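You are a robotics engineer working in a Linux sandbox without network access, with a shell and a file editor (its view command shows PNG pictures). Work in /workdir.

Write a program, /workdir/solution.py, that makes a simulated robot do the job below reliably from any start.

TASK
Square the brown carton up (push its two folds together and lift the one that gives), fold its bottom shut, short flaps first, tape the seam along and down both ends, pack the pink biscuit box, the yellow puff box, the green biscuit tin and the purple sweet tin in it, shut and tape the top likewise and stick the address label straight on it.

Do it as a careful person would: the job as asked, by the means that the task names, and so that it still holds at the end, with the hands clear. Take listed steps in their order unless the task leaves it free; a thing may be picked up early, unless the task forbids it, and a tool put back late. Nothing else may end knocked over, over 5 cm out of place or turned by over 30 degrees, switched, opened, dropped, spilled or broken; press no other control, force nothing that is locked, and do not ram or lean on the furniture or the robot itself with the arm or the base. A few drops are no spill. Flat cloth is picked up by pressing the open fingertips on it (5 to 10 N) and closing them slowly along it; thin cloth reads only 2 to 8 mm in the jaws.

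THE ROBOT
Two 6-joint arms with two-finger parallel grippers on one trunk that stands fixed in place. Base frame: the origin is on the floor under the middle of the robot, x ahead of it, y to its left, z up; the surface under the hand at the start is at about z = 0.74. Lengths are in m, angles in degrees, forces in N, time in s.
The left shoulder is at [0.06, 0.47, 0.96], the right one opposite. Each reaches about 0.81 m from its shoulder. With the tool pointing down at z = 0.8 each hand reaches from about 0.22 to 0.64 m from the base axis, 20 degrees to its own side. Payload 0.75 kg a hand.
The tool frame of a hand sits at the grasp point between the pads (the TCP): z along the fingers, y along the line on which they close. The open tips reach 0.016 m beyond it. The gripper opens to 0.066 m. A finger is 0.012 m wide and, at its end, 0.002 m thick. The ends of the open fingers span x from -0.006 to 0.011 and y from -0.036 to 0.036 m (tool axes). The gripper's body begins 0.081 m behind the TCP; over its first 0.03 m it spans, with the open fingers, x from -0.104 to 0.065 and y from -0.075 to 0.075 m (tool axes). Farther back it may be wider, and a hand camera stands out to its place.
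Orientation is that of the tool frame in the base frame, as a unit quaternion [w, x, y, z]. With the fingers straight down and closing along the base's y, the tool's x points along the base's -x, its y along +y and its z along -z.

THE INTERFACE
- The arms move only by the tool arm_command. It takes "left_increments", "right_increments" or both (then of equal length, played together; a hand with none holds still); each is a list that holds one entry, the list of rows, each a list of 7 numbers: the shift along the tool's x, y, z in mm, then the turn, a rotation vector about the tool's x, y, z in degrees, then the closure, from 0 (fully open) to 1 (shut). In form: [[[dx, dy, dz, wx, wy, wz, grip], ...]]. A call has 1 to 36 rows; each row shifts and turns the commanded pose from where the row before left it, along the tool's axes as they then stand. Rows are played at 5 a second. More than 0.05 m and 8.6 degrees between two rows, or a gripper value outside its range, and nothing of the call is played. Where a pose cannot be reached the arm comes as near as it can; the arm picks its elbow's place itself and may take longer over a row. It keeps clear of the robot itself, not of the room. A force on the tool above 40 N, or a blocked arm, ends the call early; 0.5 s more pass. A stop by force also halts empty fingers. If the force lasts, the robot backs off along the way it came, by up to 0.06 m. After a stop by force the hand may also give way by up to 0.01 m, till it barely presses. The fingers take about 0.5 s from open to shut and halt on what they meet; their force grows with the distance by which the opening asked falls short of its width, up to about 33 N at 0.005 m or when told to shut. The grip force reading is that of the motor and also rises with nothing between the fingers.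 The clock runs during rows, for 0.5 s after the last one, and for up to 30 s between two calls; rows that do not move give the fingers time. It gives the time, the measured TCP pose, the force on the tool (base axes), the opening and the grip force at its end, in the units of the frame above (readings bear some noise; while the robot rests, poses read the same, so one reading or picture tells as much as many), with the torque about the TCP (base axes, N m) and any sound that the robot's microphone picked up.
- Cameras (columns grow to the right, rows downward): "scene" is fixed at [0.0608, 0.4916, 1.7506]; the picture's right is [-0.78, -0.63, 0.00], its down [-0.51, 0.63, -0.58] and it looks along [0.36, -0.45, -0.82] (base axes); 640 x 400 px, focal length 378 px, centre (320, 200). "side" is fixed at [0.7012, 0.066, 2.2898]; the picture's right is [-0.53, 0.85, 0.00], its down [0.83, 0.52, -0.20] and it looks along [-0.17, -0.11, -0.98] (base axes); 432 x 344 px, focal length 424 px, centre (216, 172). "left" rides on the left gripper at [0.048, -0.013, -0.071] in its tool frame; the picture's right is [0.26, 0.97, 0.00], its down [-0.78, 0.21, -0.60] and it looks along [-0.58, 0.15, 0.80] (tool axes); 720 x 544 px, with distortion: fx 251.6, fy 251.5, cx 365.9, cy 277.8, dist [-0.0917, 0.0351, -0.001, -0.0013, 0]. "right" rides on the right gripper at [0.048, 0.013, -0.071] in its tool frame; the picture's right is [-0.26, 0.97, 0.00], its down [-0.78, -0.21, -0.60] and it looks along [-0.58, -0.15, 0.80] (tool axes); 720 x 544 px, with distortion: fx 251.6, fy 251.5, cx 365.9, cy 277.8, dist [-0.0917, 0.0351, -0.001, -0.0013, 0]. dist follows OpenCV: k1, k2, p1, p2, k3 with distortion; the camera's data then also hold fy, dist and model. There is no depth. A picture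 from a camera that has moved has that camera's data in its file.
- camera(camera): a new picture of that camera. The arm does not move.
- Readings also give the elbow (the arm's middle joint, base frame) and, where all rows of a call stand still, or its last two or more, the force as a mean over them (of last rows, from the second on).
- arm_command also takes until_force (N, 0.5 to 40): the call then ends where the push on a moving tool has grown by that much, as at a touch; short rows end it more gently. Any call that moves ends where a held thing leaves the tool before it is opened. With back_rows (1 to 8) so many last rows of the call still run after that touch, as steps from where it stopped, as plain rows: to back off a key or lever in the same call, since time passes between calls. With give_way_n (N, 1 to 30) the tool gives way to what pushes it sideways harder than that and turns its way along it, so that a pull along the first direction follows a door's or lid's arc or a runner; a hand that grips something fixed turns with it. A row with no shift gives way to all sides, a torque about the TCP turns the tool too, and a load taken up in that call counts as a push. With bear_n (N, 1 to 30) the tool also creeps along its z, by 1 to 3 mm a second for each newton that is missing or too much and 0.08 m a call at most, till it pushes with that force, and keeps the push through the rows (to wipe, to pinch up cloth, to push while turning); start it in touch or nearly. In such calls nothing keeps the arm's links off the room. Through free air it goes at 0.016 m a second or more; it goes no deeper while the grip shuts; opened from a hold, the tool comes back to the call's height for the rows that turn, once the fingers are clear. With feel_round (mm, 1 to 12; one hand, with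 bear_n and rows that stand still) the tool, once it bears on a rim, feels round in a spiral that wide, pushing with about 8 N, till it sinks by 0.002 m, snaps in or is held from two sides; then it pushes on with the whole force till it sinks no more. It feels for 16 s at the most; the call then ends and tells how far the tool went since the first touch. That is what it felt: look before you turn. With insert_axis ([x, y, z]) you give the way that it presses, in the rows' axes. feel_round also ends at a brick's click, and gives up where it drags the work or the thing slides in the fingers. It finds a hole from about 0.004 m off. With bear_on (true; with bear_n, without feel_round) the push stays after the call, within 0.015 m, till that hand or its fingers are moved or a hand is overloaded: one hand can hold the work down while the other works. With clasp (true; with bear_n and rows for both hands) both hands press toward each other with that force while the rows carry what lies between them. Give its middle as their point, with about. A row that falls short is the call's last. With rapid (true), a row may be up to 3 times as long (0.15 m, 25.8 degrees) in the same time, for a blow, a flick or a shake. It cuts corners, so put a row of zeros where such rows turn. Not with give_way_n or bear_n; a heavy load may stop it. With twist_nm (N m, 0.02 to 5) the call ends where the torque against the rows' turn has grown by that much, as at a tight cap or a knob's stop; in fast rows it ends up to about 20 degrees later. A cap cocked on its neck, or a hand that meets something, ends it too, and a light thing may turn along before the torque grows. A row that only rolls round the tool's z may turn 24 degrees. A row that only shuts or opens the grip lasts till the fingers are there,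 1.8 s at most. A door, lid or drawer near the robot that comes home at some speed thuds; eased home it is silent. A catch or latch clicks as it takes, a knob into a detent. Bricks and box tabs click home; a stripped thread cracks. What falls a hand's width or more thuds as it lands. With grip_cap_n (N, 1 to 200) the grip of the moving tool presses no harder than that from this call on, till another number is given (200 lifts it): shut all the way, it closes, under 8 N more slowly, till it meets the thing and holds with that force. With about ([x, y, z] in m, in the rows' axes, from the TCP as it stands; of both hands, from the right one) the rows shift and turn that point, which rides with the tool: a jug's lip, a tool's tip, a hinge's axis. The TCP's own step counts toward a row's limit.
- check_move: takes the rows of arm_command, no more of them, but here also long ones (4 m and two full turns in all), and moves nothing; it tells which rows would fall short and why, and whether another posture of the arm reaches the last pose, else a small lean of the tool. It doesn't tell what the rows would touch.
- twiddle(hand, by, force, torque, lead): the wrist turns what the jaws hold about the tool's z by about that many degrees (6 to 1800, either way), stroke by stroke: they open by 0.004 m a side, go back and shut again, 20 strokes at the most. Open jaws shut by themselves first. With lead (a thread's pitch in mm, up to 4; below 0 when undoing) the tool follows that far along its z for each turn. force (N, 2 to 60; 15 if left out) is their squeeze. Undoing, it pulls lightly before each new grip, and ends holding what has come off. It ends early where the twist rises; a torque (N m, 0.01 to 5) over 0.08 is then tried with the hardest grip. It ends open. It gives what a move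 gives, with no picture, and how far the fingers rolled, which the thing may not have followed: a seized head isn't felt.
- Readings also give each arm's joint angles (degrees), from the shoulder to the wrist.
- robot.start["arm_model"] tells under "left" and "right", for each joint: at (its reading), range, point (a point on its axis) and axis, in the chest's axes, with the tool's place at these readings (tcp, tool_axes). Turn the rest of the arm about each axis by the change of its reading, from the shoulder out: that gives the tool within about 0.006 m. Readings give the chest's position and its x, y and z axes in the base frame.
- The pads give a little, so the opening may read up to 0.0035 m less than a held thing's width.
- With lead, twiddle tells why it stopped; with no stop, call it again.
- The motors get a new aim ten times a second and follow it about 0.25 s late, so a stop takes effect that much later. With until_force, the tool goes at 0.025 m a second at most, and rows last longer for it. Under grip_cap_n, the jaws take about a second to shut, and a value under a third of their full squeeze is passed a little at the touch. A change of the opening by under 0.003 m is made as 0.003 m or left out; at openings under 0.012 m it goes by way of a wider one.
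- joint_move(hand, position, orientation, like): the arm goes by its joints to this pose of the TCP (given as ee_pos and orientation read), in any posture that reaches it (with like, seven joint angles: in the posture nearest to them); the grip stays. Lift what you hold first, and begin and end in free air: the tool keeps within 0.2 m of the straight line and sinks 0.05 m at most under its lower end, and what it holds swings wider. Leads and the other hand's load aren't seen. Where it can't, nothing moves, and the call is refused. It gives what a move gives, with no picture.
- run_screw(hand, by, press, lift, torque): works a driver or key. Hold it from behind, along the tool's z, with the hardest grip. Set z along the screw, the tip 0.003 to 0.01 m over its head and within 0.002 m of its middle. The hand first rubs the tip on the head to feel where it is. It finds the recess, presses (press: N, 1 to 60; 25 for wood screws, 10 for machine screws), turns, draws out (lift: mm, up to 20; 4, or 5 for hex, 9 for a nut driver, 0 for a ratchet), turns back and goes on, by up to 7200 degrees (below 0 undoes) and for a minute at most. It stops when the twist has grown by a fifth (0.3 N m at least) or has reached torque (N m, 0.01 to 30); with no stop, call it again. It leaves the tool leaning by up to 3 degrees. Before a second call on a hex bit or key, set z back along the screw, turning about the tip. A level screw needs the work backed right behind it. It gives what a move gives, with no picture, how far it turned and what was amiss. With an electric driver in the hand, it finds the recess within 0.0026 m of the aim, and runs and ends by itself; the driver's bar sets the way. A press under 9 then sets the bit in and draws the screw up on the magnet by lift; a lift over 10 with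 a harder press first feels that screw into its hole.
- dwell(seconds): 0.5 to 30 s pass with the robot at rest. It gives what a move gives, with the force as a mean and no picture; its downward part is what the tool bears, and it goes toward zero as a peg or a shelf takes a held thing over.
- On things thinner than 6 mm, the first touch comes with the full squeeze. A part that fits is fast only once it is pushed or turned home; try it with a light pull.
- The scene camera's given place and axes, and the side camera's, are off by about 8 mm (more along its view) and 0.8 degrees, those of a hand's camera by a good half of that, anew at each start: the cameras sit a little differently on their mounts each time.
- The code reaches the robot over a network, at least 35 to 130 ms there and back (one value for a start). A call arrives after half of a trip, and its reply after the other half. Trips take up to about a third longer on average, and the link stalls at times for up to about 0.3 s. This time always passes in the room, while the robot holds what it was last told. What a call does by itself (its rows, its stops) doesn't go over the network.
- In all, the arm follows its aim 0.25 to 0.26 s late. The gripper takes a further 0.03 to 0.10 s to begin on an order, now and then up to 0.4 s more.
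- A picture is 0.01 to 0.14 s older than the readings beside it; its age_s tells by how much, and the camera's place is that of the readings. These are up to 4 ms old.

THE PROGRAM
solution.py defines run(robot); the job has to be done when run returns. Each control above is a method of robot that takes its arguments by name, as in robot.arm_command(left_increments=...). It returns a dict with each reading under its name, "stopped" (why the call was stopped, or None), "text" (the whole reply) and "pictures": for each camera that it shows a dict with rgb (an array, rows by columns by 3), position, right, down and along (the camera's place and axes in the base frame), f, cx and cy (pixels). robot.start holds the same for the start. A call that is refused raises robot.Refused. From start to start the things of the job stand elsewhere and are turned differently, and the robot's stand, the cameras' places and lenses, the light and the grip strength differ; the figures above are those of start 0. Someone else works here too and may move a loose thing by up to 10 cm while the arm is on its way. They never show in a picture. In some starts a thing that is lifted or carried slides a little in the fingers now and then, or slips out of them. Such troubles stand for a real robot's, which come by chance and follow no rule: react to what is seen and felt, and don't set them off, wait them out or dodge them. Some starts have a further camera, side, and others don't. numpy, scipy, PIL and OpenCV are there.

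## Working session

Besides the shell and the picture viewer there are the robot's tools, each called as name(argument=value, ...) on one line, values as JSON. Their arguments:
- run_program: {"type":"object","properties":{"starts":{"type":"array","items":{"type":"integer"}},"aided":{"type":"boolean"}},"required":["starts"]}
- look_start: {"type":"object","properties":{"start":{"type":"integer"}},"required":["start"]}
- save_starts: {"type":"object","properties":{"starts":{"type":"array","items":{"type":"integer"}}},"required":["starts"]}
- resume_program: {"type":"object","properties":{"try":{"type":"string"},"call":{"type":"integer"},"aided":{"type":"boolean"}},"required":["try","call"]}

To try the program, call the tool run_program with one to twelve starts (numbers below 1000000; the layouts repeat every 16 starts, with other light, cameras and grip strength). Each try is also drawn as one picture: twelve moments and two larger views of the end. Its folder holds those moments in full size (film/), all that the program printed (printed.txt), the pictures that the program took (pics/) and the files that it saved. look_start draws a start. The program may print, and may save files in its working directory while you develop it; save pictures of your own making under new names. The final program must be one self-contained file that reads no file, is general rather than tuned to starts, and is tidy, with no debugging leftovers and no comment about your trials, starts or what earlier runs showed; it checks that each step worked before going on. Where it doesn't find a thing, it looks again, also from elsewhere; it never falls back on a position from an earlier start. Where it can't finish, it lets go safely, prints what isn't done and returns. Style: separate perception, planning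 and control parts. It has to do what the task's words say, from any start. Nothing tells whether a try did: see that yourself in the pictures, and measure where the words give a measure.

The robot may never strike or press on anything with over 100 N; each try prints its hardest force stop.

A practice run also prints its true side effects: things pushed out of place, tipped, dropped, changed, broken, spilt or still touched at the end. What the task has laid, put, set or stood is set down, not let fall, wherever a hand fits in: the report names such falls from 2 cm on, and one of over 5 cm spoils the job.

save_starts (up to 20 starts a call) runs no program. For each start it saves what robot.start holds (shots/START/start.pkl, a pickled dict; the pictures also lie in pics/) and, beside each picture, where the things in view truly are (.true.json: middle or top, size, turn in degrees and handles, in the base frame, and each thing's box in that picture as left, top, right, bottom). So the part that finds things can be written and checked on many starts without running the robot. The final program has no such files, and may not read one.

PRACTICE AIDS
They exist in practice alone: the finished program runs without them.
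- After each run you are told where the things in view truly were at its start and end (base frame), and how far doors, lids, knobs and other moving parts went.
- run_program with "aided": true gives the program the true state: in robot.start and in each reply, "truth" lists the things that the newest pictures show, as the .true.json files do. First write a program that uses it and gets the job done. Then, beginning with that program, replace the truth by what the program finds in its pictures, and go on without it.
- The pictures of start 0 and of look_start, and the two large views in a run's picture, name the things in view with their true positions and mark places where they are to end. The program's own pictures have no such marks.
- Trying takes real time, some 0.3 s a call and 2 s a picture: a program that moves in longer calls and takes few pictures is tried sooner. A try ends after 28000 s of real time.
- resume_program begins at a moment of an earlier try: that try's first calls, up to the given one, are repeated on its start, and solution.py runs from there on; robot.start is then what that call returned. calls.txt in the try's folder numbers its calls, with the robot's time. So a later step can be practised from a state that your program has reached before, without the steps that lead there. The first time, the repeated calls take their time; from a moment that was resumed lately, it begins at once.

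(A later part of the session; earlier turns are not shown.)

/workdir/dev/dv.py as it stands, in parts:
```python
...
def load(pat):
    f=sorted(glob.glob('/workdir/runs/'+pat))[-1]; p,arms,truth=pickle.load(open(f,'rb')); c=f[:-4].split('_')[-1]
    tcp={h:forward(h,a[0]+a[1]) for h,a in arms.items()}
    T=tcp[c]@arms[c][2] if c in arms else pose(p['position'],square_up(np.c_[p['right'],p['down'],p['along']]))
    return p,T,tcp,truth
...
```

```bash
cd /workdir/dev; cat a_geom.py; cat dv.py; cat lg sm rl
```

```text
from contextlib import suppress
from functools import partial
from itertools import cycle

import numpy as np
import cv2
from scipy.ndimage import map_coordinates
from scipy.optimize import least_squares
from scipy.spatial.transform import Rotation

# ======================================================================
# Geometry and kinematics
# ======================================================================

X, Y, Z = np.eye(3)
SIDE = {"left": 1, "right": -1}
TABLE = 0.74
JOINT_RANGE = np.array([[-175, 175], [-104, 70], [2, 178], [-175, 175], [-105, 126], [-175, 175]], float)
UPPER_ARM, UPPER_ARM_BEND = np.hypot(0.3, 0.06), np.arctan2(0.06, 0.3)
FOREARM, HAND_LENGTH = 0.3, 0.2
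TIP = 0.016


class Trouble(Exception):
    """A step of the job cannot be done or did not work."""


def unit(v):
    v = np.asarray(v, float)
    return v / np.linalg.norm(v)


def sind(deg):
    return np.sin(np.radians(deg))


def cosd(deg):
    return np.cos(np.radians(deg))


def wrap(deg, period=360.0):
    return (deg + period / 2) % period - period / 2


def heading(v):
    return np.degrees(np.arctan2(v[1], v[0]))


def rot_x(deg):
    c, s = cosd(deg), sind(deg)
    return np.array([[1, 0, 0], [0, c, -s], [0, s, c]])


def rot_y(deg):
    c, s = cosd(deg), sind(deg)
    return np.array([[c, 0, s], [0, 1, 0], [-s, 0, c]])


def rot_z(deg):
    c, s = cosd(deg), sind(deg)
    return np.array([[c, -s, 0], [s, c, 0], [0, 0, 1]])


def rot_vec(degrees):
    return cv2.Rodrigues(np.radians(np.asarray(degrees, float)))[0]


def turn_of(R):
    """Rotation vector of a matrix, in degrees."""
    return np.degrees(Rotation.from_matrix(R).as_rotvec())


def pose(p=(0, 0, 0), R=None):
    T = np.eye(4)
    T[:3, 3] = p
    if R is not None:
        T[:3, :3] = R
    return T


def flat_pose(x, y, yaw, z=TABLE):
    return pose((x, y, z), rot_z(yaw))


def small_pose(v):
    """Pose from a shift in mm and a rotation vector in degrees."""
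    return pose(np.asarray(v[:3]) / 1000, rot_vec(v[3:6]))


def inv(T):
    return pose(-T[:3, :3].T @ T[:3, 3], T[:3, :3].T)


def at(T, points):
    return np.asarray(points, float) @ T[:3, :3].T + T[:3, 3]


def shifted(T, d):
    return pose(T[:3, 3] + np.asarray(d, float), T[:3, :3])


def about(point, R):
    """The motion that turns by R about a point."""
    point = np.asarray(point, float)
    return pose(point - R @ point, R)


def blend(A, B, t):
    R = A[:3, :3] @ rot_vec(turn_of(A[:3, :3].T @ B[:3, :3]) * t)
    return pose(A[:3, 3] * (1 - t) + B[:3, 3] * t, R)


def square_up(R):
    u, _, v = np.linalg.svd(R)
    return u @ v


def tool(azimuth, tilt, roll=0.0):
    """Fingers leaning by tilt from straight down toward azimuth; at roll 0 the camera is on the low side."""
    return rot_z(azimuth) @ rot_y(180 - tilt) @ rot_z(roll)


def tip_pose(point, R):
    """The tool pose that has the middle of the fingertips at a point."""
    return pose(np.asarray(point, float) - TIP * R[:, 2], R)


def shoulder(hand):
    return np.array([0.06, 0.47 * SIDE[hand], 0.96])


def arm_frames(hand, q):
    """Shoulder, elbow, wrist and TCP, and the frame after each joint."""
    s = SIDE[hand]
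    R1 = rot_z(-s * q[0])
    R2 = R1 @ rot_y(q[1])
    R3 = R2 @ rot_y(q[2])
    R4 = R3 @ rot_z(-s * q[3])
    R5 = R4 @ rot_y(q[4])
    R6 = R5 @ rot_z(-s * q[5])
    elbow = shoulder(hand) + R2 @ (0.06, 0, 0.3)
    wrist = elbow + FOREARM * R3[:, 2]
    return (shoulder(hand), elbow, wrist, wrist + HAND_LENGTH * R6[:, 2]), (R1, R2, R3, R4, R5, R6)


def forward(hand, q):
    points, frames = arm_frames(hand, q)
    return pose(points[3], frames[5])


def postures(hand, T):
    """The joint angles for a tool pose, with the wrist plain and flipped; none if the pose is too far."""
    s, R = SIDE[hand], T[:3, :3]
    w = T[:3, 3] - HAND_LENGTH * R[:, 2] - shoulder(hand)
    c = (w @ w - UPPER_ARM ** 2 - FOREARM ** 2) / (2 * UPPER_ARM * FOREARM)
    if abs(c) > 1:
        return []
    bend = np.arccos(c)
    lean = np.arctan2(np.hypot(w[0], w[1]), w[2]) - np.arctan2(FOREARM * np.sin(bend), UPPER_ARM + FOREARM * c)
    swing, lift, elbow = heading(w), np.degrees(lean - UPPER_ARM_BEND), np.degrees(bend + UPPER_ARM_BEND)
    M = (rot_z(swing) @ rot_y(lift + elbow)).T @ R
    pitch = np.degrees(np.arccos(np.clip(M[2, 2], -1, 1)))
    return [np.array([-s * swing, lift, elbow, -s * heading(k * M[:2, 2]), k * pitch,
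                      -s * heading((-k * M[2, 0], k * M[2, 1]))]) for k in (1, -1)]


def inverse(hand, T, near):
    return min(postures(hand, T), key=lambda q: np.abs(q - near).sum(), default=None)


def room_in_joints(q, offsets=0.0):
    """Degrees to the nearest joint limit; a nearly straight elbow counts as one."""
    if q is None:
        return -90.0
    q = q - offsets
    return float(min(np.min(q - JOINT_RANGE[:, 0]), np.min(JOINT_RANGE[:, 1] - q), q[2] - 18))


def jacobian(hand, q):
    (p0, p1, p2, p3), R = arm_frames(hand, q)
    s = SIDE[hand]
    axes = np.array([-s * R[0][:, 2], R[1][:, 1], R[2][:, 1], -s * R[3][:, 2], R[4][:, 1], -s * R[5][:, 2]])
    return np.vstack([np.cross(axes, p3 - np.array([p0, p0, p1, p2, p2, p2])).T, axes.T])


def gravity_torques(hand, q, load):
    """Joint torques from the arm's weight and a load (mass, place in the tool frame)."""
    (p0, p1, p2, p3), R = arm_frames(hand, q)
    J = jacobian(hand, q)
    masses = [(0.8, (p0 + p1) / 2 + 0.05 * R[1][:, 2], 2), (0.7, (p1 + p2) / 2, 3),
              (0.75, p2 + R[5] @ (-0.01, 0, 0.09), 6), (load[0], p3 + R[5] @ load[1], 6)]
    torques = np.zeros(6)
    for mass, centre, joints in masses:
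        weight = -9.81 * mass * Z
        torques[:joints] += (J.T @ np.r_[weight, np.cross(centre - p3, weight)])[:joints]
    return torques
import pickle,glob,sys,warnings; warnings.simplefilter("ignore")
exec(open('/workdir/dev/a_geom.py').read())
for f in sorted(glob.glob('/workdir/dev/b_*.py')): exec(open(f).read())
exec(open('/workdir/dev/c_control.py').read())
for f in sorted(glob.glob('/workdir/dev/d_*.py')): exec(open(f).read())
np.set_printoptions(precision=3,suppress=True,linewidth=200)
def proj(p,T,X):
    c=(np.asarray(X)-T[:3,3])@T[:3,:3]; x=c[...,0]/c[...,2]; y=c[...,1]/c[...,2]
    if 'dist' in p:
        k1,k2,p1,p2,k3=p['dist']; r=x*x+y*y; f=1+k1*r+k2*r*r
        x,y=x*f+2*p1*x*y+p2*(r+2*x*x), y*f+p1*(r+2*y*y)+2*p2*x*y
    u=np.stack([p['f']*x+p['cx'],p.get('fy',p['f'])*y+p['cy']],-1); u[c[...,2]<0.005]=-1e4; return u
def ortho_view(p,T,o,ex,ey,ra,rb,res,grid=0.01,gamma=0.55):
    a=np.arange(ra[0],ra[1],res); b=np.arange(rb[1],rb[0],-res)
    P=np.asarray(o)+a[None,:,None]*np.asarray(ex)+b[:,None,None]*np.asarray(ey); u=proj(p,T,P).astype(np.float32)
    im=cv2.remap(p['rgb'],u[...,0],u[...,1],cv2.INTER_CUBIC); im=(255*(im/255.)**gamma).astype(np.uint8); ov=im.copy()
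    for g in np.arange(np.ceil(ra[0]/grid)*grid,ra[1],grid):
        x=int(round((g-ra[0])/res)); cv2.line(ov,(x,0),(x,len(b)),(255,0,0),1); cv2.putText(im,f'{g*1000:.0f}',(x+1,10),0,0.33,(255,255,0),1)
    for g in np.arange(np.ceil(rb[0]/grid)*grid,rb[1],grid):
        y=int(round((rb[1]-g)/res)); cv2.line(ov,(0,y),(len(a),y),(255,0,0),1); cv2.putText(im,f'{g*1000:.0f}',(1,y-1),0,0.33,(255,255,0),1)
    return cv2.addWeighted(im,0.7,ov,0.3,0)
def show(ims,cols=3,out='/workdir/v/a.png'):
    h=max(i.shape[0] for i in ims);w=max(i.shape[1] for i in ims);cols=min(cols,len(ims)); W=np.zeros((h*-(-len(ims)//cols),w*cols,3),np.uint8)
    for k,i in enumerate(ims): W[k//cols*h:k//cols*h+i.shape[0],k%cols*w:k%cols*w+i.shape[1]]=i
    cv2.imwrite(out,W[:,:,::-1])
def load(pat):
    f=sorted(glob.glob('/workdir/runs/'+pat))[-1]; p,arms,truth=pickle.load(open(f,'rb')); c=f[:-4].split('_')[-1]
    tcp={h:forward(h,a[0]+a[1]) for h,a in arms.items()}
    T=tcp[c]@arms[c][2] if c in arms else pose(p['position'],square_up(np.c_[p['right'],p['down'],p['along']]))
    return p,T,tcp,truth
def mkview(d,arm):
    arm.read=d['read']; v=View(d['picture'],arm); v.d=d; return v
def overlay(v,solids,ev=None,camera=None,scale=0.6):
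    p=v.d['picture']; K=np.array([[p['f'],0,p['cx']],[0,p['fy'],p['cy']],[0,0,1]]); im=cv2.undistort(p['rgb'],K,np.array(p['dist']))
    im=(255*(im/255.)**0.75).astype(np.uint8)
    if solids:
        px,hs=hulls_of(v,solids,camera); m=paint([px[h] for h in hs],im.shape[:2]); cs,_=cv2.findContours(m,cv2.RETR_LIST,cv2.CHAIN_APPROX_NONE); cv2.drawContours(im,cs,-1,(255,0,0),1)
        if ev is not None:
            for t in Outline(v,ev,solids,camera,4).target: cv2.circle(im,tuple(np.int32(t+0.5).tolist()),2,(0,0,255),-1)
    return cv2.resize(im[::-1,::-1],None,fx=scale,fy=scale,interpolation=cv2.INTER_AREA)
def flat_true(t):
    t=t['brown carton']; yaw=t['yaw']+90; c=np.array(t['centre'])-rot_z(yaw)@(0,0.075,0); return Carton('lying',c[0],c[1],yaw,88)
def data(s):
    D=pickle.load(open(f'/workdir/runs/076_start{s}/data.pkl','rb')); arms={h:Arm(h) for h in SIDE}; C=pickle.load(open('/workdir/dev/cals.pkl','rb'))[s]
    for h in arms: arms[h].__dict__.update(C[h])
    return D,arms
import json
def revive(o):
    if isinstance(o, tuple) and o and isinstance(o[0], str) and o[0] == '@':
        c = globals()[o[1]]; x = Arm('left') if c is Arm else c.__new__(c); x.__dict__.update(revive(o[2]))
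        if c is Arm and np.ndim(x.blind) == 1: x.blind = np.unpackbits(x.blind).reshape(544, 720) > 0
        return x
    return {k: revive(v) for k, v in o.items()} if isinstance(o, dict) else o
class Run:
    def __init__(s,pat='[0-9]*'):
        s.d=sorted(glob.glob('/workdir/runs/'+pat+'*/'))[-1]; s.rec,vs=pickle.load(open(s.d+'rec.pkl','rb')); s.vs={v['n']:v for v in vs}
        s.job=revive(pickle.load(open(s.d+'state_end.pkl','rb'))[2]); s.arms=s.job.body.arms
        pics=sorted((f for f in glob.glob(s.d+'pics/*.png') if '/000_' not in f),key=lambda f:int(f.split('/')[-1].split('_')[0]))
        ns=[int(l.split()[0]) for l in open(s.d+'calls.txt') if l.split()[-1]=='camera']; s.pic=dict(zip(ns[::-1],pics[::-1]))
    def view(s,n):
        d=dict(s.vs[n]); f=s.pic[n][:-4]; p=json.load(open(f+'.json')); p['rgb']=cv2.imread(f+'.png')[:,:,::-1].copy(); d['picture']=p
        a=s.arms[d['hand']]; a.read=d['read']; v=View(p,a,d['in_the_way']); v.d=d; return v
    def moves(s,a,b):
        for n,t,w,r,H in s.rec:
            if a<=n<=b: print(n,f'{t:.0f}',w,r[0] or '',*[f"| {h[0]} {x['pose'][:3,3]} e{((x['pose']-x['goal'])[:3,3]*1000).round().astype(int)} P{x['push'].round().astype(int)} w{x['width']}" for h,x in H.items()])
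def evim(ev,scale=0.6): return cv2.resize(np.uint8(np.repeat(ev[::-1,::-1,None],3,2)*127+128),None,fx=scale,fy=scale,interpolation=cv2.INTER_AREA)
def taping(pat,k=0):
    R=Run(pat); L=open(R.d+'log.txt').read().split('\n'); st=[int(l.split('call')[1].split()[0]) for l in L if '> run_tape' in l][k]
    heard={int(l.split()[1]):l.split('heard: ')[1] for l in L if 'heard' in l}
    c=revive(pickle.load(open(R.d+f'state_{st:03d}.pkl','rb'))[2]).carton; out=[]
    for n,t,w,_,H in R.rec:
        if st+3<n<st+24 and w[0]=='run_tape':
            if 'right' in H:
                P,G=(inv(c.rim)@H['right'][k]@inv(GUN_GRASP)@ROLLER for k in ('pose','goal')); out.append(f"{n} {(P[:3,3]*1000).round().astype(int)} e{((P-G)[:3,3]*1000).round().astype(int)} p{-np.degrees(np.arctan2(P[2,0],P[1,0])):.0f} w{H['right']['width']*1000:.1f} {heard.get(n,'')}")
            else: out.append(f"{n} L e{((inv(c.rim)@H['left']['pose']-inv(c.rim)@H['left']['goal'])[:3,3]*1000).round().astype(int)}")
    print(pat,' | '.join(out).replace('[ ','[').replace('  ',' '))
def taping(pat,k=0,F=False):
    R=Run(pat); L=open(R.d+'log.txt').read().split('\n'); st=[int(l.split('call')[1].split()[0]) for l in L if '> run_tape' in l][k]
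    heard={int(l.split()[1]):l.split('heard: ')[1] for l in L if 'heard' in l}
    c=revive(pickle.load(open(R.d+f'state_{st:03d}.pkl','rb'))[2]).carton; out=[]
    for n,t,w,_,H in R.rec:
        if n>st+3:
            if w[0]=='put_gun_back': break
            if 'right' in H:
                P,G=(inv(c.rim)@H['right'][k]@inv(GUN_GRASP)@ROLLER for k in ('pose','goal')); i=lambda v:','.join(str(int(round(x))) for x in v)
                out.append(f"{n} {i(P[:3,3]*1000)} e{i((P-G)[1:3,3]*1000)} p{-np.degrees(np.arctan2(P[2,0],P[1,0])):.0f} w{H['right']['width']*1000:.1f} {heard.get(n,'')}"+(f" F{i(c.rim[:3,:3].T@H['right']['F'])}" if F else ''))
    print(pat,' | '.join(out).replace('  ',' '))
#!/bin/bash
# compact log of newest run (or given pattern)
cd /workdir/runs; d=$(ls -d ${1:-[0-9]}*/|sort|tail -1); echo $d
sed -E 's/ (bbf|btf|fbf|ftf|lbf|ltf|rbf|rtf)[=~]-?[01]\b//g; s/ (bw|rw)[=~][0-9]+//g; s/; the commanded pose is now.*//; s/array//g; s/ +/ /g' $d/log.txt | cut -c1-${W:-230}
#!/bin/bash
# one line per start of a batch: troubles and end
cd /workdir/runs; p=${1:-$(ls -d [0-9]*/|sort|tail -1|cut -c1-3)}
for d in $(ls -d ${p}_*/|sort -V); do echo "$d $(grep '^==' $d/log.txt|tail -1|cut -c1-30) | $(grep '^end' $d/log.txt|cut -c1-14) pops $(grep -c '> pop_open' $d/log.txt) drags $(grep -c '> drag_flat' $d/log.txt) raises $(grep -c '> raise_walls' $d/log.txt) snaps $(grep -o snap $d/log.txt|wc -l)"
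grep -E 'TROUBLE|thud|Traceback|Error|stopped' $d/log.txt | grep -vE "^ +! [0-9]+ [0-9.]+ stopped in row [0-9]+ \(.* hand\): the held thing left the tool" | sed -E "s/; the commanded pose is now.*//; s/ +/ /g; s/, \('require', [0-9]+\)//" | cut -c1-${W:-170}; done
#!/bin/bash
cd /workdir/runs; for d in $(ls -d ${1:-$(ls -d [0-9]*/|sort|tail -1|cut -c1-3)}*/|sort -V); do echo $d; grep -E 'roller |tape [0-9]|TROUBLE|out of reach|> run_tape|Error' $d/log.txt | sed -E 's/^ +roller //; s/ +/ /g; s/ > run_tape/\n/' | cut -c1-170 | tr '\n' '|' | sed 's/| call/\ncall/g'; echo; done
```

```bash
cd /workdir/dev; ./mk 'TRIES=2; ROLLER_LOG=True'; time python3 dry2.py 2>&1 | cut -c1-260 | tail -40
```

```text
0 places [(0.465, 0.04, 0), (0.38, -0.03, 0)]
1 places [(0.45, 0.03, 0), (0.38, -0.02, 0)]
2 places [(0.45, 0.03, 0), (0.38, -0.02, 0)]
3 places [(0.45, 0.03, 0), (0.38, -0.02, 0)]
4 places [(0.45, 0.05, 0), (0.38, -0.02, 0)]
5 places [(0.465, 0.04, 0), (0.38, -0.04, 16)]
6 places [(0.45, 0.03, 0), (0.38, -0.02, 0)]
7 places [(0.45, 0.03, 0), (0.38, -0.02, 0)]
8 places [(0.45, 0.03, 0), (0.38, 0.0, 8)]
9 places [(0.45, 0.04, 0), (0.38, -0.02, 0)]
10 places [(0.45, 0.03, 0), (0.38, -0.02, 0)]
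11 places [(0.45, 0.03, 0), (0.38, -0.04, 0)]
12 places [(0.45, 0.03, 0), (0.38, -0.02, 0)]
13 places [(0.45, 0.05, 0), (0.38, -0.02, 0)]
14 places [(0.45, 0.0, 0), (0.38, -0.02, 0)]
15 places [(0.45, 0.03, 0), (0.38, -0.03, 0)]
take_gun r feeder {2: 2, 0: 6} 2
put_gun_back r room {1: 3, 2: 3, 3: 3, 4: 3, 6: 3} 16
stick_label r nose {0: 4, 3: 4, 7: 4, 13: 4} 4
take_gun r room {4: 4, 6: 4, 10: 4, 14: 4, 1: 5} 8
put_gun_back r feeder {2: 7} 1
turn_over l green  {5: 5} 1
turn_over r roll {5: 7} 1
run_tape r leafle {8: 1, 9: 1, 5: 6} 3
run_tape r feeder {9: 2} 1
pop_open r roll {13: 1} 1
real	1m37.976s
user	1m37.079s
sys	0m0.320s
```

```bash
cd /workdir/dev; cat dry2.py; python3 - <<'E'
import json,glob
for s in (5,8,9):
    T={}
    for f in glob.glob(f'/workdir/shots/{s}/**/*.true.json',recursive=True):
        d=json.load(open(f)); 
        for t in (d if isinstance(d,list) else d.get('things',[])): T[t['name']]=t
    for n,t in T.items():
        if 'leaf' in n or 'feeder' in n or 'label' in n or 'gun' in n: print(s,n,{k:v for k,v in t.items() if k not in('name','box')})
E
```

```text
"""kinematic dry run of the whole job over layouts, with clearances"""
exec(open('/workdir/dev/dv.py').read())
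import json,time,traceback
GUNY={0:-0.42,2:-0.368,4:-0.42,5:-0.352,7:-0.394,9:-0.37,11:-0.47}
ROOMIEST=roomiest
def layout(s):
    T={}
    for c in ('scene','side','left','right'):
        try: j=json.load(open(f'/workdir/shots/{s}/pics/000_{c}.true.json'))
        except: continue
        for t in (j if isinstance(j,list) else j.get('things',j.get('truth'))): T[t['name']]=t
    W={n:flat_pose(*T[n]['centre'][:2],T[n]['yaw']*(n in BOXES),T[n]['foot_top_z'][1]) for n in BOXES+TINS}
    t=T[LABEL]; W[LABEL]=flat_pose(*t['centre'][:2],t['yaw']+90,0.815)
    W[GUN]=flat_pose(0.36 if s in(5,7,8,9,11) else 0.41 if s in(0,12,13) else 0.46,GUNY.get(s,-0.35 if s%2 else -0.47),9,0.769)
    return W,flat_true(T)
def one(s,verbose):
    W,flat=layout(s); start=pickle.load(open(f'/workdir/shots/{s}/start.pkl','rb')); g=globals()
    class Fake:
        Refused=Exception
        def __init__(x): x.start=start
    job=Job(Fake()); b=job.body; rows=[0,0]; worst={}; cur=['']
    obs={n:Obstacle(W[n],np.vstack((box_shape if n in BOXES else tin_shape)(np.eye(4)))) for n in BOXES+TINS}
    class Drum:
        def distance(x,p):
            l=at(inv(W[GUN]),p)-(0.0367,0.009,0); be=np.stack([np.hypot(l[...,0],l[...,1])-0.055,np.abs(l[...,2])-0.029],-1); return np.min(np.linalg.norm(np.maximum(be,0),axis=-1)+np.minimum(be.max(-1),0),axis=-1)
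    obs.update(roll=Drum(),handle=Obstacle(W[GUN],gun_shape(np.eye(4))[0]),nose=Obstacle(W[GUN],[(0.09,-0.065,-0.029),(0.152,-0.03,0.029)]),feeder=Obstacle(W[LABEL],[(-0.033,-0.06,-0.075),(0.085,0.06,0)]),label=Obstacle(W[LABEL],label_shape(np.eye(4))[0]),leaflet=Obstacle(W[LABEL],[(0.11,-0.3,-0.075),(0.3,0.21,0.19)]))
    def rec(k,v,lim):
        if v<lim: k=(cur[0],)+k; worst[k]=min(worst.get(k,1e9),v)
    def send(steps,options):
        fn=[f.name for f in traceback.extract_stack() if hasattr(Job,f.name) and f.name not in ("__init__","bend","reach_folds")]; cur[0]=fn[-1]
        for h,part in steps.items():
            a=b.arms[h]; q=np.array([a.aim]+[p[0] for p in part]); rec((h[0],'jump'),-np.abs(np.diff(q,axis=0)).max(),-22); rec((h[0],'room'),min(room_in_joints(x) for x in q),5)
            O=a.outline; O[[1,2,14,15],1]-=np.sign(O[[1,2,14,15],1])*0.033*min(part[-1][3],0.67); P=np.array([at(forward(h,x),O) for x in q]); wr=np.array([arm_frames(h,x)[0][2] for x in q]); rec((h[0],'trunk'),1000*np.maximum(wr[:,0]-0.19,wr[:,2]-0.92).min(),0)
            rec((h[0],'table'),1000*(P[:,[i for i in range(P.shape[1]) if i%13>1 and i<26],2].min()-TABLE),8)
            if GUN in job.things and not len(b.arms['right'].held): W[GUN]=job.things[GUN]; obs.update(handle=Obstacle(W[GUN],gun_shape(np.eye(4))[0]),nose=Obstacle(W[GUN],[(0.09,-0.065,-0.029),(0.152,-0.03,0.029)]))
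            for n,o in obs.items():
                if (n in('roll','handle','nose') and (len(b.arms['right'].held) or 'gun' in cur[0])) or (n in BOXES+TINS and n in gone) or (n=='label' and cur[0]=='stick_label'): continue
                rec((h[0],n[:6]),1000*o.distance(P).min(),8)
                if verbose and o.distance(P).min()<0.008: k=np.unravel_index(o.distance(P[:,:,None]).argmin(),P.shape[:2]); print(cur[0],n,rows[1],k[1],P[k],O[k[1]])
            a.aim,a.lean,a.command,a.grip=part[-1]; a.read=a.aim-a.offsets
            a.width=(1-a.grip)*0.066 if a.grip<1 else {'stand_up':0.0025,'take_gun':0.0218,'run_tape':0.0218,'roll':0.0218}.get(cur[0],0.053)
        rows[0]+=len(part)+2.5; rows[1]+=1; return None,len(part)
    def place(h,T):
        a=b.arms[h]; a.aim=inverse(h,T,a.joints); a.command=a.command_for(a.aim,0); a.read=a.aim-a.offsets; a.synced=True
    b.send=send; b.place=place; b.views=lambda *h:[None]*len(h); b.feel_down=lambda *h:dict.fromkeys(h,0.007); gone=set()
    g.update(calibrate=lambda v:flat,find_carton=lambda v,gs,sp:gs[0],find_thing=lambda v,n,*a,**k:W[n],tape_cover=lambda *a:np.ones(5),find_shape=lambda *a:job.carton.rim@flat_pose(0,0,90,0))
    out=[]; PL=[]; g['roomiest']=lambda *a:(lambda p:(PL.append((*p[:2,3].round(3).tolist(),round(heading(p[:3,0])))),p)[1])(ROOMIEST(*a))
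    for what,step in job.steps():
        if what.startswith('pack'): gone.add(what[9:])
        t0=time.time(); r0=rows[0]
        try: step()
        except Trouble as e: print(s,'FAIL',what,e,[(f.name,f.lineno) for f in traceback.extract_tb(e.__traceback__)][1:]); break
        out.append(f'{what[:14]} {(rows[0]-r0)*0.2:.0f}s/{time.time()-t0:.1f}')
    print(s,'places',PL)
    if verbose: print(*out,sep='; '); print('total',rows[0]*0.2,rows[1])
    return worst
ALL={}
for s in [int(a) for a in sys.argv[1:]] or range(16):
    for k,v in one(s,len(sys.argv)==2).items(): ALL.setdefault(k,{})[s]=round(v)
for k,v in ALL.items(): print(*k,dict(sorted(v.items(),key=lambda x:x[1])[:5]),len(v))
5 address label {'centre': [0.57, -0.331, 0.815], 'size': [0.076, 0.114, 0.0], 'yaw': -89.0, 'tilt': 0, 'foot_top_z': [0.814, 0.816]}
8 address label {'centre': [0.558, -0.341, 0.815], 'size': [0.076, 0.114, 0.0], 'yaw': -89.0, 'tilt': 0, 'foot_top_z': [0.814, 0.816]}
9 address label {'centre': [0.565, -0.326, 0.815], 'size': [0.076, 0.114, 0.0], 'yaw': -85.0, 'tilt': 0, 'foot_top_z': [0.814, 0.816]}
```

run_program(starts=[12,13,14,15,25,24], aided=true)

```text
start 12: the program ran to its end; ended at 895 s after 580 calls; force stops 0; side effects: none; picture: runs/105_start12/film.png
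truly, at the start (base frame, m): brown carton middle [0.423, -0.004, 0.742], turned -90.0 degrees; pink biscuit box middle [0.319, 0.374, 0.766], turned -38.0 degrees; brown carton inside top [0.381, -0.004, 0.818], turned -90.0 degrees; yellow puff box middle [0.378, 0.449, 0.766], turned -38.0 degrees; green biscuit tin middle [0.403, 0.307, 0.766], turned -38.0 degrees; purple sweet tin middle [0.463, 0.382, 0.766], turned -38.0 degrees; address label middle [0.619, -0.403, 0.815], turned -93.0 degrees; brown carton front bottom flap middle [0.336, -0.004, 0.742], turned to 0.0 degrees (shut 90.0, open 0.0); brown carton back bottom flap middle [0.336, -0.154, 0.751], turned to 0.0 degrees (shut 90.0, open 0.0); brown carton left bottom flap middle [0.34, 0.031, 0.748], turned to 0.0 degrees (shut 90.0, open 0.0); brown carton back wall middle [0.422, -0.154, 0.751], turned to 178.0 degrees (shut 90.0, open 0.0); brown carton left wall middle [0.423, 0.031, 0.748], turned to 2.0 degrees (shut 90.0, open 0.0); brown carton right bottom flap middle [0.34, -0.189, 0.744], turned to -0.0 degrees (shut 90.0, open 0.0); brown carton right wall middle [0.422, -0.189, 0.744], turned to 2.0 degrees (shut 90.0, open 0.0); brown carton front top flap middle [0.509, -0.004, 0.742], turned to 0.0 degrees (shut 90.0, open 0.0); brown carton left top flap middle [0.505, 0.031, 0.748], turned to 0.0 degrees (shut 90.0, open 0.0)
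truly, at the end (base frame, m): brown carton middle [0.477, 0.025, 0.79], turned -48.0 degrees; pink biscuit box middle [0.452, -0.008, 0.765], turned -47.0 degrees; yellow puff box middle [0.397, -0.051, 0.765], turned -48.0 degrees; green biscuit tin middle [0.449, -0.013, 0.802], turned 3.0 degrees; purple sweet tin middle [0.405, -0.053, 0.802], turned 3.0 degrees; address label middle [0.401, -0.048, 0.84], turned 40.0 degrees; blue tape gun middle [0.415, -0.426, 0.769], turned 11.0 degrees; order board middle [0.384, 0.383, 0.744], turned -38.0 degrees; brown carton right top flap middle [0.471, -0.084, 0.83], turned to 96.0 degrees (shut 90.0, open 0.0); brown carton right wall middle [0.497, -0.111, 0.79], turned to 87.8 degrees (shut 90.0, open 0.0); brown carton back top flap middle [0.395, -0.056, 0.838], turned to 90.4 degrees (shut 90.0, open 0.0); label feeder middle [0.645, -0.405, 0.777], turned -93.0 degrees; brown carton back wall middle [0.367, -0.082, 0.79], turned to 92.2 degrees (shut 90.0, open 0.0); brown carton left top flap middle [0.373, 0.027, 0.831], turned to 94.6 degrees (shut 90.0, open 0.0); brown carton left wall middle [0.347, 0.054, 0.79], turned to 87.8 degrees (shut 90.0, open 0.0); brown carton front top flap middle [0.449, 0.0, 0.838], turned to 90.3 degrees (shut 90.0, open 0.0)
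truly, parts that move: brown carton front bottom flap turns from 90 (shut) to 0 (open) degrees: 0 at the start, -0.6 to 90.5 on the way, 90 at the end; brown carton back bottom flap turns from 90 (shut) to 0 (open) degrees: 0 at the start, -0.3 to 90.6 on the way, 90 at the end; brown carton left bottom flap turns from 90 (shut) to 0 (open) degrees: 0 at the start, 0 to 163.1 on the way, 89.7 at the end; brown carton back wall turns from 90 (shut) to 0 (open) degrees: 178 at the start, 45 to 178 on the way, 92.2 at the end; brown carton left wall turns from 90 (shut) to 0 (open) degrees: 2 at the start, 2 to 135 on the way, 87.8 at the end; brown carton right bottom flap turns from 90 (shut) to 0 (open) degrees: -0 at the start, -0.7 to 168.4 on the way, 89.9 at the end; brown carton right wall turns from 90 (shut) to 0 (open) degrees: 2 at the start, 2 to 135 on the way, 87.8 at the end; brown carton front top flap turns from 90 (shut) to 0 (open) degrees: 0 at the start, -71.2 to 90.5 on the way, 90.3 at the end
The carton is packed, taped and labelled.

start 13: the program ran to its end; ended at 913 s after 575 calls; force stops 0; side effects: none; picture: runs/105_start13/film.png
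truly, at the start (base frame, m): brown carton middle [0.436, -0.028, 0.742], turned -121.0 degrees; pink biscuit box middle [0.422, 0.458, 0.766], turned -158.0 degrees; brown carton inside top [0.4, -0.007, 0.818], turned -121.0 degrees; yellow puff box middle [0.458, 0.369, 0.766], turned -158.0 degrees; green biscuit tin middle [0.322, 0.417, 0.766], turned -158.0 degrees; purple sweet tin middle [0.358, 0.328, 0.766], turned -158.0 degrees; address label middle [0.619, -0.408, 0.815], turned -88.0 degrees; brown carton front bottom flap middle [0.362, 0.016, 0.742], turned to 0.0 degrees (shut 90.0, open 0.0); brown carton left bottom flap middle [0.383, 0.044, 0.748], turned to 0.0 degrees (shut 90.0, open 0.0); brown carton back bottom flap middle [0.286, -0.113, 0.751], turned to 0.0 degrees (shut 90.0, open 0.0); brown carton left wall middle [0.454, 0.002, 0.748], turned to 2.0 degrees (shut 90.0, open 0.0); brown carton back wall middle [0.36, -0.157, 0.751], turned to 178.0 degrees (shut 90.0, open 0.0); brown carton front top flap middle [0.511, -0.072, 0.742], turned to 0.0 degrees (shut 90.0, open 0.0); brown carton left top flap middle [0.525, -0.04, 0.748], turned to 0.0 degrees (shut 90.0, open 0.0); brown carton back top flap middle [0.435, -0.201, 0.751], turned to 0.0 degrees (shut 90.0, open 0.0); order board middle [0.399, 0.397, 0.744], turned -158.0 degrees
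truly, at the end (base frame, m): brown carton middle [0.477, 0.028, 0.79], turned -48.0 degrees; pink biscuit box middle [0.45, -0.004, 0.765], turned -48.0 degrees; brown carton inside top [0.42, -0.023, 0.748], turned -48.0 degrees; yellow puff box middle [0.396, -0.048, 0.765], turned -49.0 degrees; green biscuit tin middle [0.45, -0.008, 0.802], turned -117.0 degrees; purple sweet tin middle [0.404, -0.048, 0.802], turned -118.0 degrees; address label middle [0.399, -0.046, 0.84], turned 39.0 degrees; blue tape gun middle [0.424, -0.421, 0.769], turned 10.0 degrees; order board middle [0.399, 0.397, 0.744], turned -158.0 degrees; brown carton right top flap middle [0.47, -0.081, 0.831], turned to 95.0 degrees (shut 90.0, open 0.0); brown carton right wall middle [0.496, -0.109, 0.79], turned to 87.5 degrees (shut 90.0, open 0.0); brown carton back top flap middle [0.395, -0.053, 0.838], turned to 90.4 degrees (shut 90.0, open 0.0); brown carton back wall middle [0.367, -0.079, 0.79], turned to 92.5 degrees (shut 90.0, open 0.0); label feeder middle [0.645, -0.407, 0.777], turned -88.0 degrees; brown carton left top flap middle [0.374, 0.031, 0.832], turned to 93.9 degrees (shut 90.0, open 0.0); brown carton left wall middle [0.348, 0.058, 0.79], turned to 87.5 degrees (shut 90.0, open 0.0)
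truly, parts that move: brown carton front bottom flap turns from 90 (shut) to 0 (open) degrees: 0 at the start, -0.7 to 90.5 on the way, 90.2 at the end; brown carton left bottom flap turns from 90 (shut) to 0 (open) degrees: 0 at the start, -0.3 to 163.4 on the way, 89.7 at the end; brown carton back bottom flap turns from 90 (shut) to 0 (open) degrees: 0 at the start, -0.6 to 90.5 on the way, 90 at the end; brown carton left wall turns from 90 (shut) to 0 (open) degrees: 2 at the start, 2 to 135 on the way, 87.5 at the end; brown carton back wall turns from 90 (shut) to 0 (open) degrees: 178 at the start, 45 to 178 on the way, 92.5 at the end; brown carton front top flap turns from 90 (shut) to 0 (open) degrees: 0 at the start, -67.4 to 90.4 on the way, 90.4 at the end; brown carton left top flap turns from 90 (shut) to 0 (open) degrees: 0 at the start, 0 to 164.4 on the way, 93.9 at the end; brown carton back top flap turns from 90 (shut) to 0 (open) degrees: 0 at the start, -68.6 to 90.5 on the way, 90.4 at the end
The carton is packed, taped and labelled.

start 14: the program ran to its end; ended at 897 s after 585 calls; force stops 1, the hardest at 40 N; side effects: none; picture: runs/105_start14/film.png
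truly, at the start (base frame, m): brown carton middle [0.433, 0.021, 0.742], turned -81.0 degrees; pink biscuit box middle [0.411, 0.399, 0.766], turned -103.0 degrees; brown carton inside top [0.391, 0.014, 0.818], turned -81.0 degrees; yellow puff box middle [0.505, 0.377, 0.766], turned -103.0 degrees; green biscuit tin middle [0.387, 0.293, 0.766], turned -103.0 degrees; purple sweet tin middle [0.481, 0.272, 0.766], turned -103.0 degrees; address label middle [0.669, -0.38, 0.815], turned -92.0 degrees; order board middle [0.448, 0.344, 0.744], turned -103.0 degrees; brown carton back bottom flap middle [0.372, -0.141, 0.751], turned to 0.0 degrees (shut 90.0, open 0.0); brown carton front bottom flap middle [0.348, 0.007, 0.742], turned to 0.0 degrees (shut 90.0, open 0.0); brown carton back wall middle [0.457, -0.127, 0.751], turned to 178.0 degrees (shut 90.0, open 0.0); brown carton left bottom flap middle [0.346, 0.042, 0.748], turned to 0.0 degrees (shut 90.0, open 0.0); brown carton left wall middle [0.427, 0.055, 0.748], turned to 2.0 degrees (shut 90.0, open 0.0); brown carton back top flap middle [0.542, -0.113, 0.751], turned to 0.0 degrees (shut 90.0, open 0.0); brown carton front top flap middle [0.518, 0.035, 0.742], turned to 0.0 degrees (shut 90.0, open 0.0); brown carton left top flap middle [0.508, 0.069, 0.748], turned to 0.0 degrees (shut 90.0, open 0.0)
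truly, at the end (base frame, m): brown carton middle [0.449, 0.017, 0.79], turned -54.0 degrees; pink biscuit box middle [0.418, -0.012, 0.765], turned -54.0 degrees; yellow puff box middle [0.363, -0.051, 0.765], turned -53.0 degrees; green biscuit tin middle [0.419, -0.017, 0.802], turned -68.0 degrees; purple sweet tin middle [0.37, -0.054, 0.802], turned -67.0 degrees; address label middle [0.409, -0.047, 0.84], turned 39.0 degrees; blue tape gun middle [0.461, -0.377, 0.769], turned 10.0 degrees; order board middle [0.448, 0.344, 0.744], turned -103.0 degrees; brown carton right top flap middle [0.432, -0.092, 0.83], turned to 96.1 degrees (shut 90.0, open 0.0); brown carton right wall middle [0.456, -0.122, 0.79], turned to 87.5 degrees (shut 90.0, open 0.0); brown carton back top flap middle [0.36, -0.057, 0.838], turned to 90.5 degrees (shut 90.0, open 0.0); brown carton back wall middle [0.329, -0.08, 0.79], turned to 92.5 degrees (shut 90.0, open 0.0); brown carton left top flap middle [0.347, 0.029, 0.83], turned to 95.7 degrees (shut 90.0, open 0.0); brown carton left wall middle [0.323, 0.058, 0.79], turned to 87.5 degrees (shut 90.0, open 0.0); label feeder middle [0.695, -0.381, 0.777], turned -92.0 degrees; brown carton front top flap middle [0.419, -0.006, 0.838], turned to 90.4 degrees (shut 90.0, open 0.0)
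truly, parts that move: brown carton back bottom flap turns from 90 (shut) to 0 (open) degrees: 0 at the start, -1 to 90.5 on the way, 90 at the end; brown carton front bottom flap turns from 90 (shut) to 0 (open) degrees: 0 at the start, -0.7 to 90.5 on the way, 90 at the end; brown carton back wall turns from 90 (shut) to 0 (open) degrees: 178 at the start, 45 to 178 on the way, 92.5 at the end; brown carton left bottom flap turns from 90 (shut) to 0 (open) degrees: 0 at the start, 0 to 166.9 on the way, 89.7 at the end; brown carton left wall turns from 90 (shut) to 0 (open) degrees: 2 at the start, 2 to 135 on the way, 87.5 at the end; brown carton back top flap turns from 90 (shut) to 0 (open) degrees: 0 at the start, -75.4 to 90.5 on the way, 90.5 at the end; brown carton front top flap turns from 90 (shut) to 0 (open) degrees: 0 at the start, -68.4 to 90.5 on the way, 90.4 at the end; brown carton left top flap turns from 90 (shut) to 0 (open) degrees: 0 at the start, 0 to 167.8 on the way, 95.7 at the end
Trouble in trying to square the carton up: stopped in row 4 (left hand): the force on the tool passed its limit at 40 N (the readings are from after the stop); the commanded pose is now the measured one
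The carton is packed, taped and labelled.

start 15: the program ran to its end; ended at 794 s after 546 calls; force stops 0; side effects: post gun is still touched; picture: runs/105_start15/film.png
truly, at the start (base frame, m): brown carton middle [0.478, 0.012, 0.742], turned -100.0 degrees; pink biscuit box middle [0.376, 0.378, 0.766], turned -80.0 degrees; brown carton inside top [0.437, 0.019, 0.818], turned -100.0 degrees; yellow puff box middle [0.471, 0.394, 0.766], turned -80.0 degrees; green biscuit tin middle [0.394, 0.271, 0.766], turned -80.0 degrees; purple sweet tin middle [0.489, 0.288, 0.766], turned -80.0 degrees; address label middle [0.667, -0.483, 0.815], turned -92.0 degrees; brown carton back bottom flap middle [0.367, -0.12, 0.751], turned to 0.0 degrees (shut 90.0, open 0.0); brown carton front bottom flap middle [0.393, 0.027, 0.742], turned to 0.0 degrees (shut 90.0, open 0.0); brown carton left bottom flap middle [0.403, 0.061, 0.748], turned to 0.0 degrees (shut 90.0, open 0.0); brown carton back wall middle [0.452, -0.136, 0.751], turned to 178.0 degrees (shut 90.0, open 0.0); brown carton left wall middle [0.484, 0.047, 0.748], turned to 2.0 degrees (shut 90.0, open 0.0); order board middle [0.431, 0.341, 0.744], turned -80.0 degrees; brown carton back top flap middle [0.537, -0.151, 0.751], turned to 0.0 degrees (shut 90.0, open 0.0); brown carton front top flap middle [0.563, -0.003, 0.742], turned to 0.0 degrees (shut 90.0, open 0.0); brown carton left top flap middle [0.566, 0.032, 0.748], turned to 0.0 degrees (shut 90.0, open 0.0)
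truly, at the end (base frame, m): brown carton middle [0.634, -0.078, 0.79], turned -26.0 degrees; pink biscuit box middle [0.618, -0.115, 0.765], turned -26.0 degrees; brown carton inside top [0.599, -0.147, 0.748], turned -26.0 degrees; yellow puff box middle [0.586, -0.178, 0.765], turned -26.0 degrees; green biscuit tin middle [0.619, -0.122, 0.802], turned -19.0 degrees; purple sweet tin middle [0.592, -0.178, 0.802], turned -18.0 degrees; address label middle [0.667, -0.483, 0.815], turned -92.0 degrees; blue tape gun middle [0.437, 0.03, 0.862], turned -81.0 degrees; brown carton left wall middle [0.502, -0.099, 0.79], turned to 87.4 degrees (shut 90.0, open 0.0); brown carton left top flap middle [0.537, -0.114, 0.83], turned to 96.4 degrees (shut 90.0, open 0.0); brown carton left bottom flap middle [0.537, -0.115, 0.745], turned to 89.7 degrees (shut 90.0, open 0.0); brown carton front top flap middle [0.617, -0.113, 0.838], turned to 90.4 degrees (shut 90.0, open 0.0); brown carton front bottom flap middle [0.617, -0.113, 0.742], turned to 90.0 degrees (shut 90.0, open 0.0); order board middle [0.431, 0.341, 0.744], turned -80.0 degrees; brown carton back top flap middle [0.588, -0.185, 0.838], turned to 90.4 degrees (shut 90.0, open 0.0); brown carton back bottom flap middle [0.588, -0.185, 0.742], turned to 90.0 degrees (shut 90.0, open 0.0)
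truly, parts that move: brown carton back bottom flap turns from 90 (shut) to 0 (open) degrees: 0 at the start, -0.4 to 90.5 on the way, 90 at the end; brown carton front bottom flap turns from 90 (shut) to 0 (open) degrees: 0 at the start, -0.6 to 90.5 on the way, 90 at the end; brown carton left bottom flap turns from 90 (shut) to 0 (open) degrees: 0 at the start, 0 to 165.4 on the way, 89.7 at the end; brown carton back wall turns from 90 (shut) to 0 (open) degrees: 178 at the start, 45 to 178 on the way, 92.6 at the end; brown carton left wall turns from 90 (shut) to 0 (open) degrees: 2 at the start, 2 to 135 on the way, 87.4 at the end; brown carton back top flap turns from 90 (shut) to 0 (open) degrees: 0 at the start, -72.5 to 90.5 on the way, 90.4 at the end; brown carton front top flap turns from 90 (shut) to 0 (open) degrees: 0 at the start, -70.1 to 90.5 on the way, 90.4 at the end; brown carton left top flap turns from 90 (shut) to 0 (open) degrees: 0 at the start, 0 to 165.7 on the way, 96.4 at the end
Trouble in trying to tape the top: stopped in row 4 (right hand): the arm was blocked; the commanded pose is now the measured one
Trouble in trying to tape the top: the right hand finds no free way

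start 25: the program ran to its end; ended at 877 s after 576 calls; force stops 0; side effects: none; picture: runs/105_start25/film.png
truly, at the start (base frame, m): brown carton middle [0.401, 0.11, 0.742], turned -117.0 degrees; pink biscuit box middle [0.434, 0.437, 0.766], turned 173.0 degrees; brown carton inside top [0.363, 0.129, 0.818], turned -117.0 degrees; yellow puff box middle [0.423, 0.341, 0.766], turned 173.0 degrees; green biscuit tin middle [0.327, 0.449, 0.766], turned 173.0 degrees; purple sweet tin middle [0.316, 0.354, 0.766], turned 173.0 degrees; address label middle [0.565, -0.326, 0.815], turned -85.0 degrees; brown carton back bottom flap middle [0.256, 0.015, 0.751], turned to 0.0 degrees (shut 90.0, open 0.0); brown carton back wall middle [0.333, -0.024, 0.751], turned to 178.0 degrees (shut 90.0, open 0.0); brown carton front bottom flap middle [0.324, 0.149, 0.742], turned to 0.0 degrees (shut 90.0, open 0.0); brown carton left bottom flap middle [0.343, 0.178, 0.748], turned to 0.0 degrees (shut 90.0, open 0.0); brown carton back top flap middle [0.41, -0.063, 0.751], turned to 0.0 degrees (shut 90.0, open 0.0); brown carton left wall middle [0.417, 0.141, 0.748], turned to 2.0 degrees (shut 90.0, open 0.0); brown carton front top flap middle [0.478, 0.071, 0.742], turned to 0.0 degrees (shut 90.0, open 0.0); brown carton left top flap middle [0.49, 0.104, 0.748], turned to 0.0 degrees (shut 90.0, open 0.0); order board middle [0.384, 0.394, 0.744], turned 173.0 degrees
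truly, at the end (base frame, m): brown carton middle [0.421, 0.02, 0.79], turned -59.0 degrees; pink biscuit box middle [0.387, -0.001, 0.765], turned 120.0 degrees; yellow puff box middle [0.327, -0.036, 0.765], turned 122.0 degrees; green biscuit tin middle [0.389, -0.007, 0.802], turned -158.0 degrees; purple sweet tin middle [0.335, -0.037, 0.802], turned -157.0 degrees; address label middle [0.399, -0.042, 0.84], turned 38.0 degrees; blue tape gun middle [0.362, -0.378, 0.769], turned 12.0 degrees; order board middle [0.384, 0.394, 0.744], turned 173.0 degrees; label feeder middle [0.591, -0.323, 0.777], turned -85.0 degrees; brown carton right top flap middle [0.393, -0.087, 0.828], turned to 98.7 degrees (shut 90.0, open 0.0); brown carton right wall middle [0.414, -0.118, 0.79], turned to 87.5 degrees (shut 90.0, open 0.0); brown carton back top flap middle [0.325, -0.045, 0.838], turned to 90.5 degrees (shut 90.0, open 0.0); brown carton left top flap middle [0.32, 0.042, 0.83], turned to 96.1 degrees (shut 90.0, open 0.0); brown carton left wall middle [0.299, 0.074, 0.79], turned to 87.5 degrees (shut 90.0, open 0.0); brown carton right bottom flap middle [0.393, -0.086, 0.745], turned to 89.7 degrees (shut 90.0, open 0.0); brown carton back wall middle [0.292, -0.064, 0.79], turned to 92.5 degrees (shut 90.0, open 0.0)
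truly, parts that move: brown carton back bottom flap turns from 90 (shut) to 0 (open) degrees: 0 at the start, -1.8 to 90.5 on the way, 90 at the end; brown carton back wall turns from 90 (shut) to 0 (open) degrees: 178 at the start, 45 to 178 on the way, 92.5 at the end; brown carton front bottom flap turns from 90 (shut) to 0 (open) degrees: 0 at the start, -1.6 to 90.5 on the way, 90 at the end; brown carton left bottom flap turns from 90 (shut) to 0 (open) degrees: 0 at the start, -0.5 to 166.9 on the way, 89.7 at the end; brown carton back top flap turns from 90 (shut) to 0 (open) degrees: 0 at the start, -70.7 to 90.6 on the way, 90.5 at the end; brown carton left wall turns from 90 (shut) to 0 (open) degrees: 2 at the start, 2 to 135 on the way, 87.5 at the end; brown carton front top flap turns from 90 (shut) to 0 (open) degrees: 0 at the start, -69.2 to 90.5 on the way, 90.5 at the end; brown carton left top flap turns from 90 (shut) to 0 (open) degrees: 0 at the start, 0 to 164.2 on the way, 96.1 at the end
The carton is packed, taped and labelled.

start 24: the program ran to its end; ended at 935 s after 590 calls; force stops 0; side effects: none; picture: runs/105_start24/film.png
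truly, at the start (base frame, m): brown carton middle [0.342, 0.026, 0.742], turned -60.0 degrees; pink biscuit box middle [0.287, 0.351, 0.766], turned 0.0 degrees; brown carton inside top [0.306, 0.005, 0.818], turned -60.0 degrees; yellow puff box middle [0.288, 0.447, 0.766], turned 0.0 degrees; green biscuit tin middle [0.395, 0.351, 0.766], turned 0.0 degrees; purple sweet tin middle [0.396, 0.447, 0.766], turned 0.0 degrees; address label middle [0.558, -0.341, 0.815], turned -89.0 degrees; brown carton left bottom flap middle [0.253, 0.015, 0.748], turned to 0.0 degrees (shut 90.0, open 0.0); brown carton front bottom flap middle [0.267, -0.017, 0.742], turned to 0.0 degrees (shut 90.0, open 0.0); brown carton left wall middle [0.324, 0.056, 0.748], turned to 2.0 degrees (shut 90.0, open 0.0); order board middle [0.333, 0.399, 0.744], turned 0.0 degrees; brown carton left top flap middle [0.396, 0.098, 0.748], turned to 0.0 degrees (shut 90.0, open 0.0); brown carton back bottom flap middle [0.342, -0.147, 0.751], turned to 0.0 degrees (shut 90.0, open 0.0); brown carton front top flap middle [0.417, 0.069, 0.742], turned to 0.0 degrees (shut 90.0, open 0.0); brown carton back wall middle [0.417, -0.104, 0.751], turned to 178.0 degrees (shut 90.0, open 0.0); brown carton back top flap middle [0.492, -0.06, 0.751], turned to 0.0 degrees (shut 90.0, open 0.0)
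truly, at the end (base frame, m): brown carton middle [0.422, 0.024, 0.79], turned -55.0 degrees; pink biscuit box middle [0.388, 0.001, 0.765], turned -54.0 degrees; yellow puff box middle [0.333, -0.04, 0.765], turned -55.0 degrees; green biscuit tin middle [0.389, -0.009, 0.802], turned 35.0 degrees; purple sweet tin middle [0.339, -0.045, 0.802], turned 36.0 degrees; address label middle [0.404, -0.039, 0.84], turned 36.0 degrees; blue tape gun middle [0.362, -0.374, 0.769], turned 8.0 degrees; order board middle [0.333, 0.399, 0.744], turned 0.0 degrees; label feeder middle [0.585, -0.341, 0.777], turned -89.0 degrees; brown carton right top flap middle [0.403, -0.084, 0.83], turned to 96.3 degrees (shut 90.0, open 0.0); brown carton right wall middle [0.426, -0.114, 0.79], turned to 87.7 degrees (shut 90.0, open 0.0); brown carton back top flap middle [0.331, -0.047, 0.838], turned to 90.5 degrees (shut 90.0, open 0.0); brown carton left top flap middle [0.32, 0.038, 0.83], turned to 95.9 degrees (shut 90.0, open 0.0); brown carton left wall middle [0.297, 0.068, 0.79], turned to 87.7 degrees (shut 90.0, open 0.0); brown carton back wall middle [0.3, -0.069, 0.79], turned to 92.3 degrees (shut 90.0, open 0.0); brown carton front top flap middle [0.391, 0.002, 0.838], turned to 90.3 degrees (shut 90.0, open 0.0)
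truly, parts that move: brown carton left bottom flap turns from 90 (shut) to 0 (open) degrees: 0 at the start, -0.4 to 163.8 on the way, 89.7 at the end; brown carton front bottom flap turns from 90 (shut) to 0 (open) degrees: 0 at the start, -1.3 to 90.5 on the way, 90 at the end; brown carton left wall turns from 90 (shut) to 0 (open) degrees: 2 at the start, 2 to 135 on the way, 87.7 at the end; brown carton left top flap turns from 90 (shut) to 0 (open) degrees: 0 at the start, 0 to 163 on the way, 95.9 at the end; brown carton back bottom flap turns from 90 (shut) to 0 (open) degrees: 0 at the start, -1.3 to 90.5 on the way, 90 at the end; brown carton front top flap turns from 90 (shut) to 0 (open) degrees: 0 at the start, -67.6 to 90.5 on the way, 90.3 at the end; brown carton back wall turns from 90 (shut) to 0 (open) degrees: 178 at the start, 45 to 178 on the way, 92.3 at the end; brown carton back top flap turns from 90 (shut) to 0 (open) degrees: 0 at the start, -73.3 to 90.5 on the way, 90.5 at the end
The carton is packed, taped and labelled.
```

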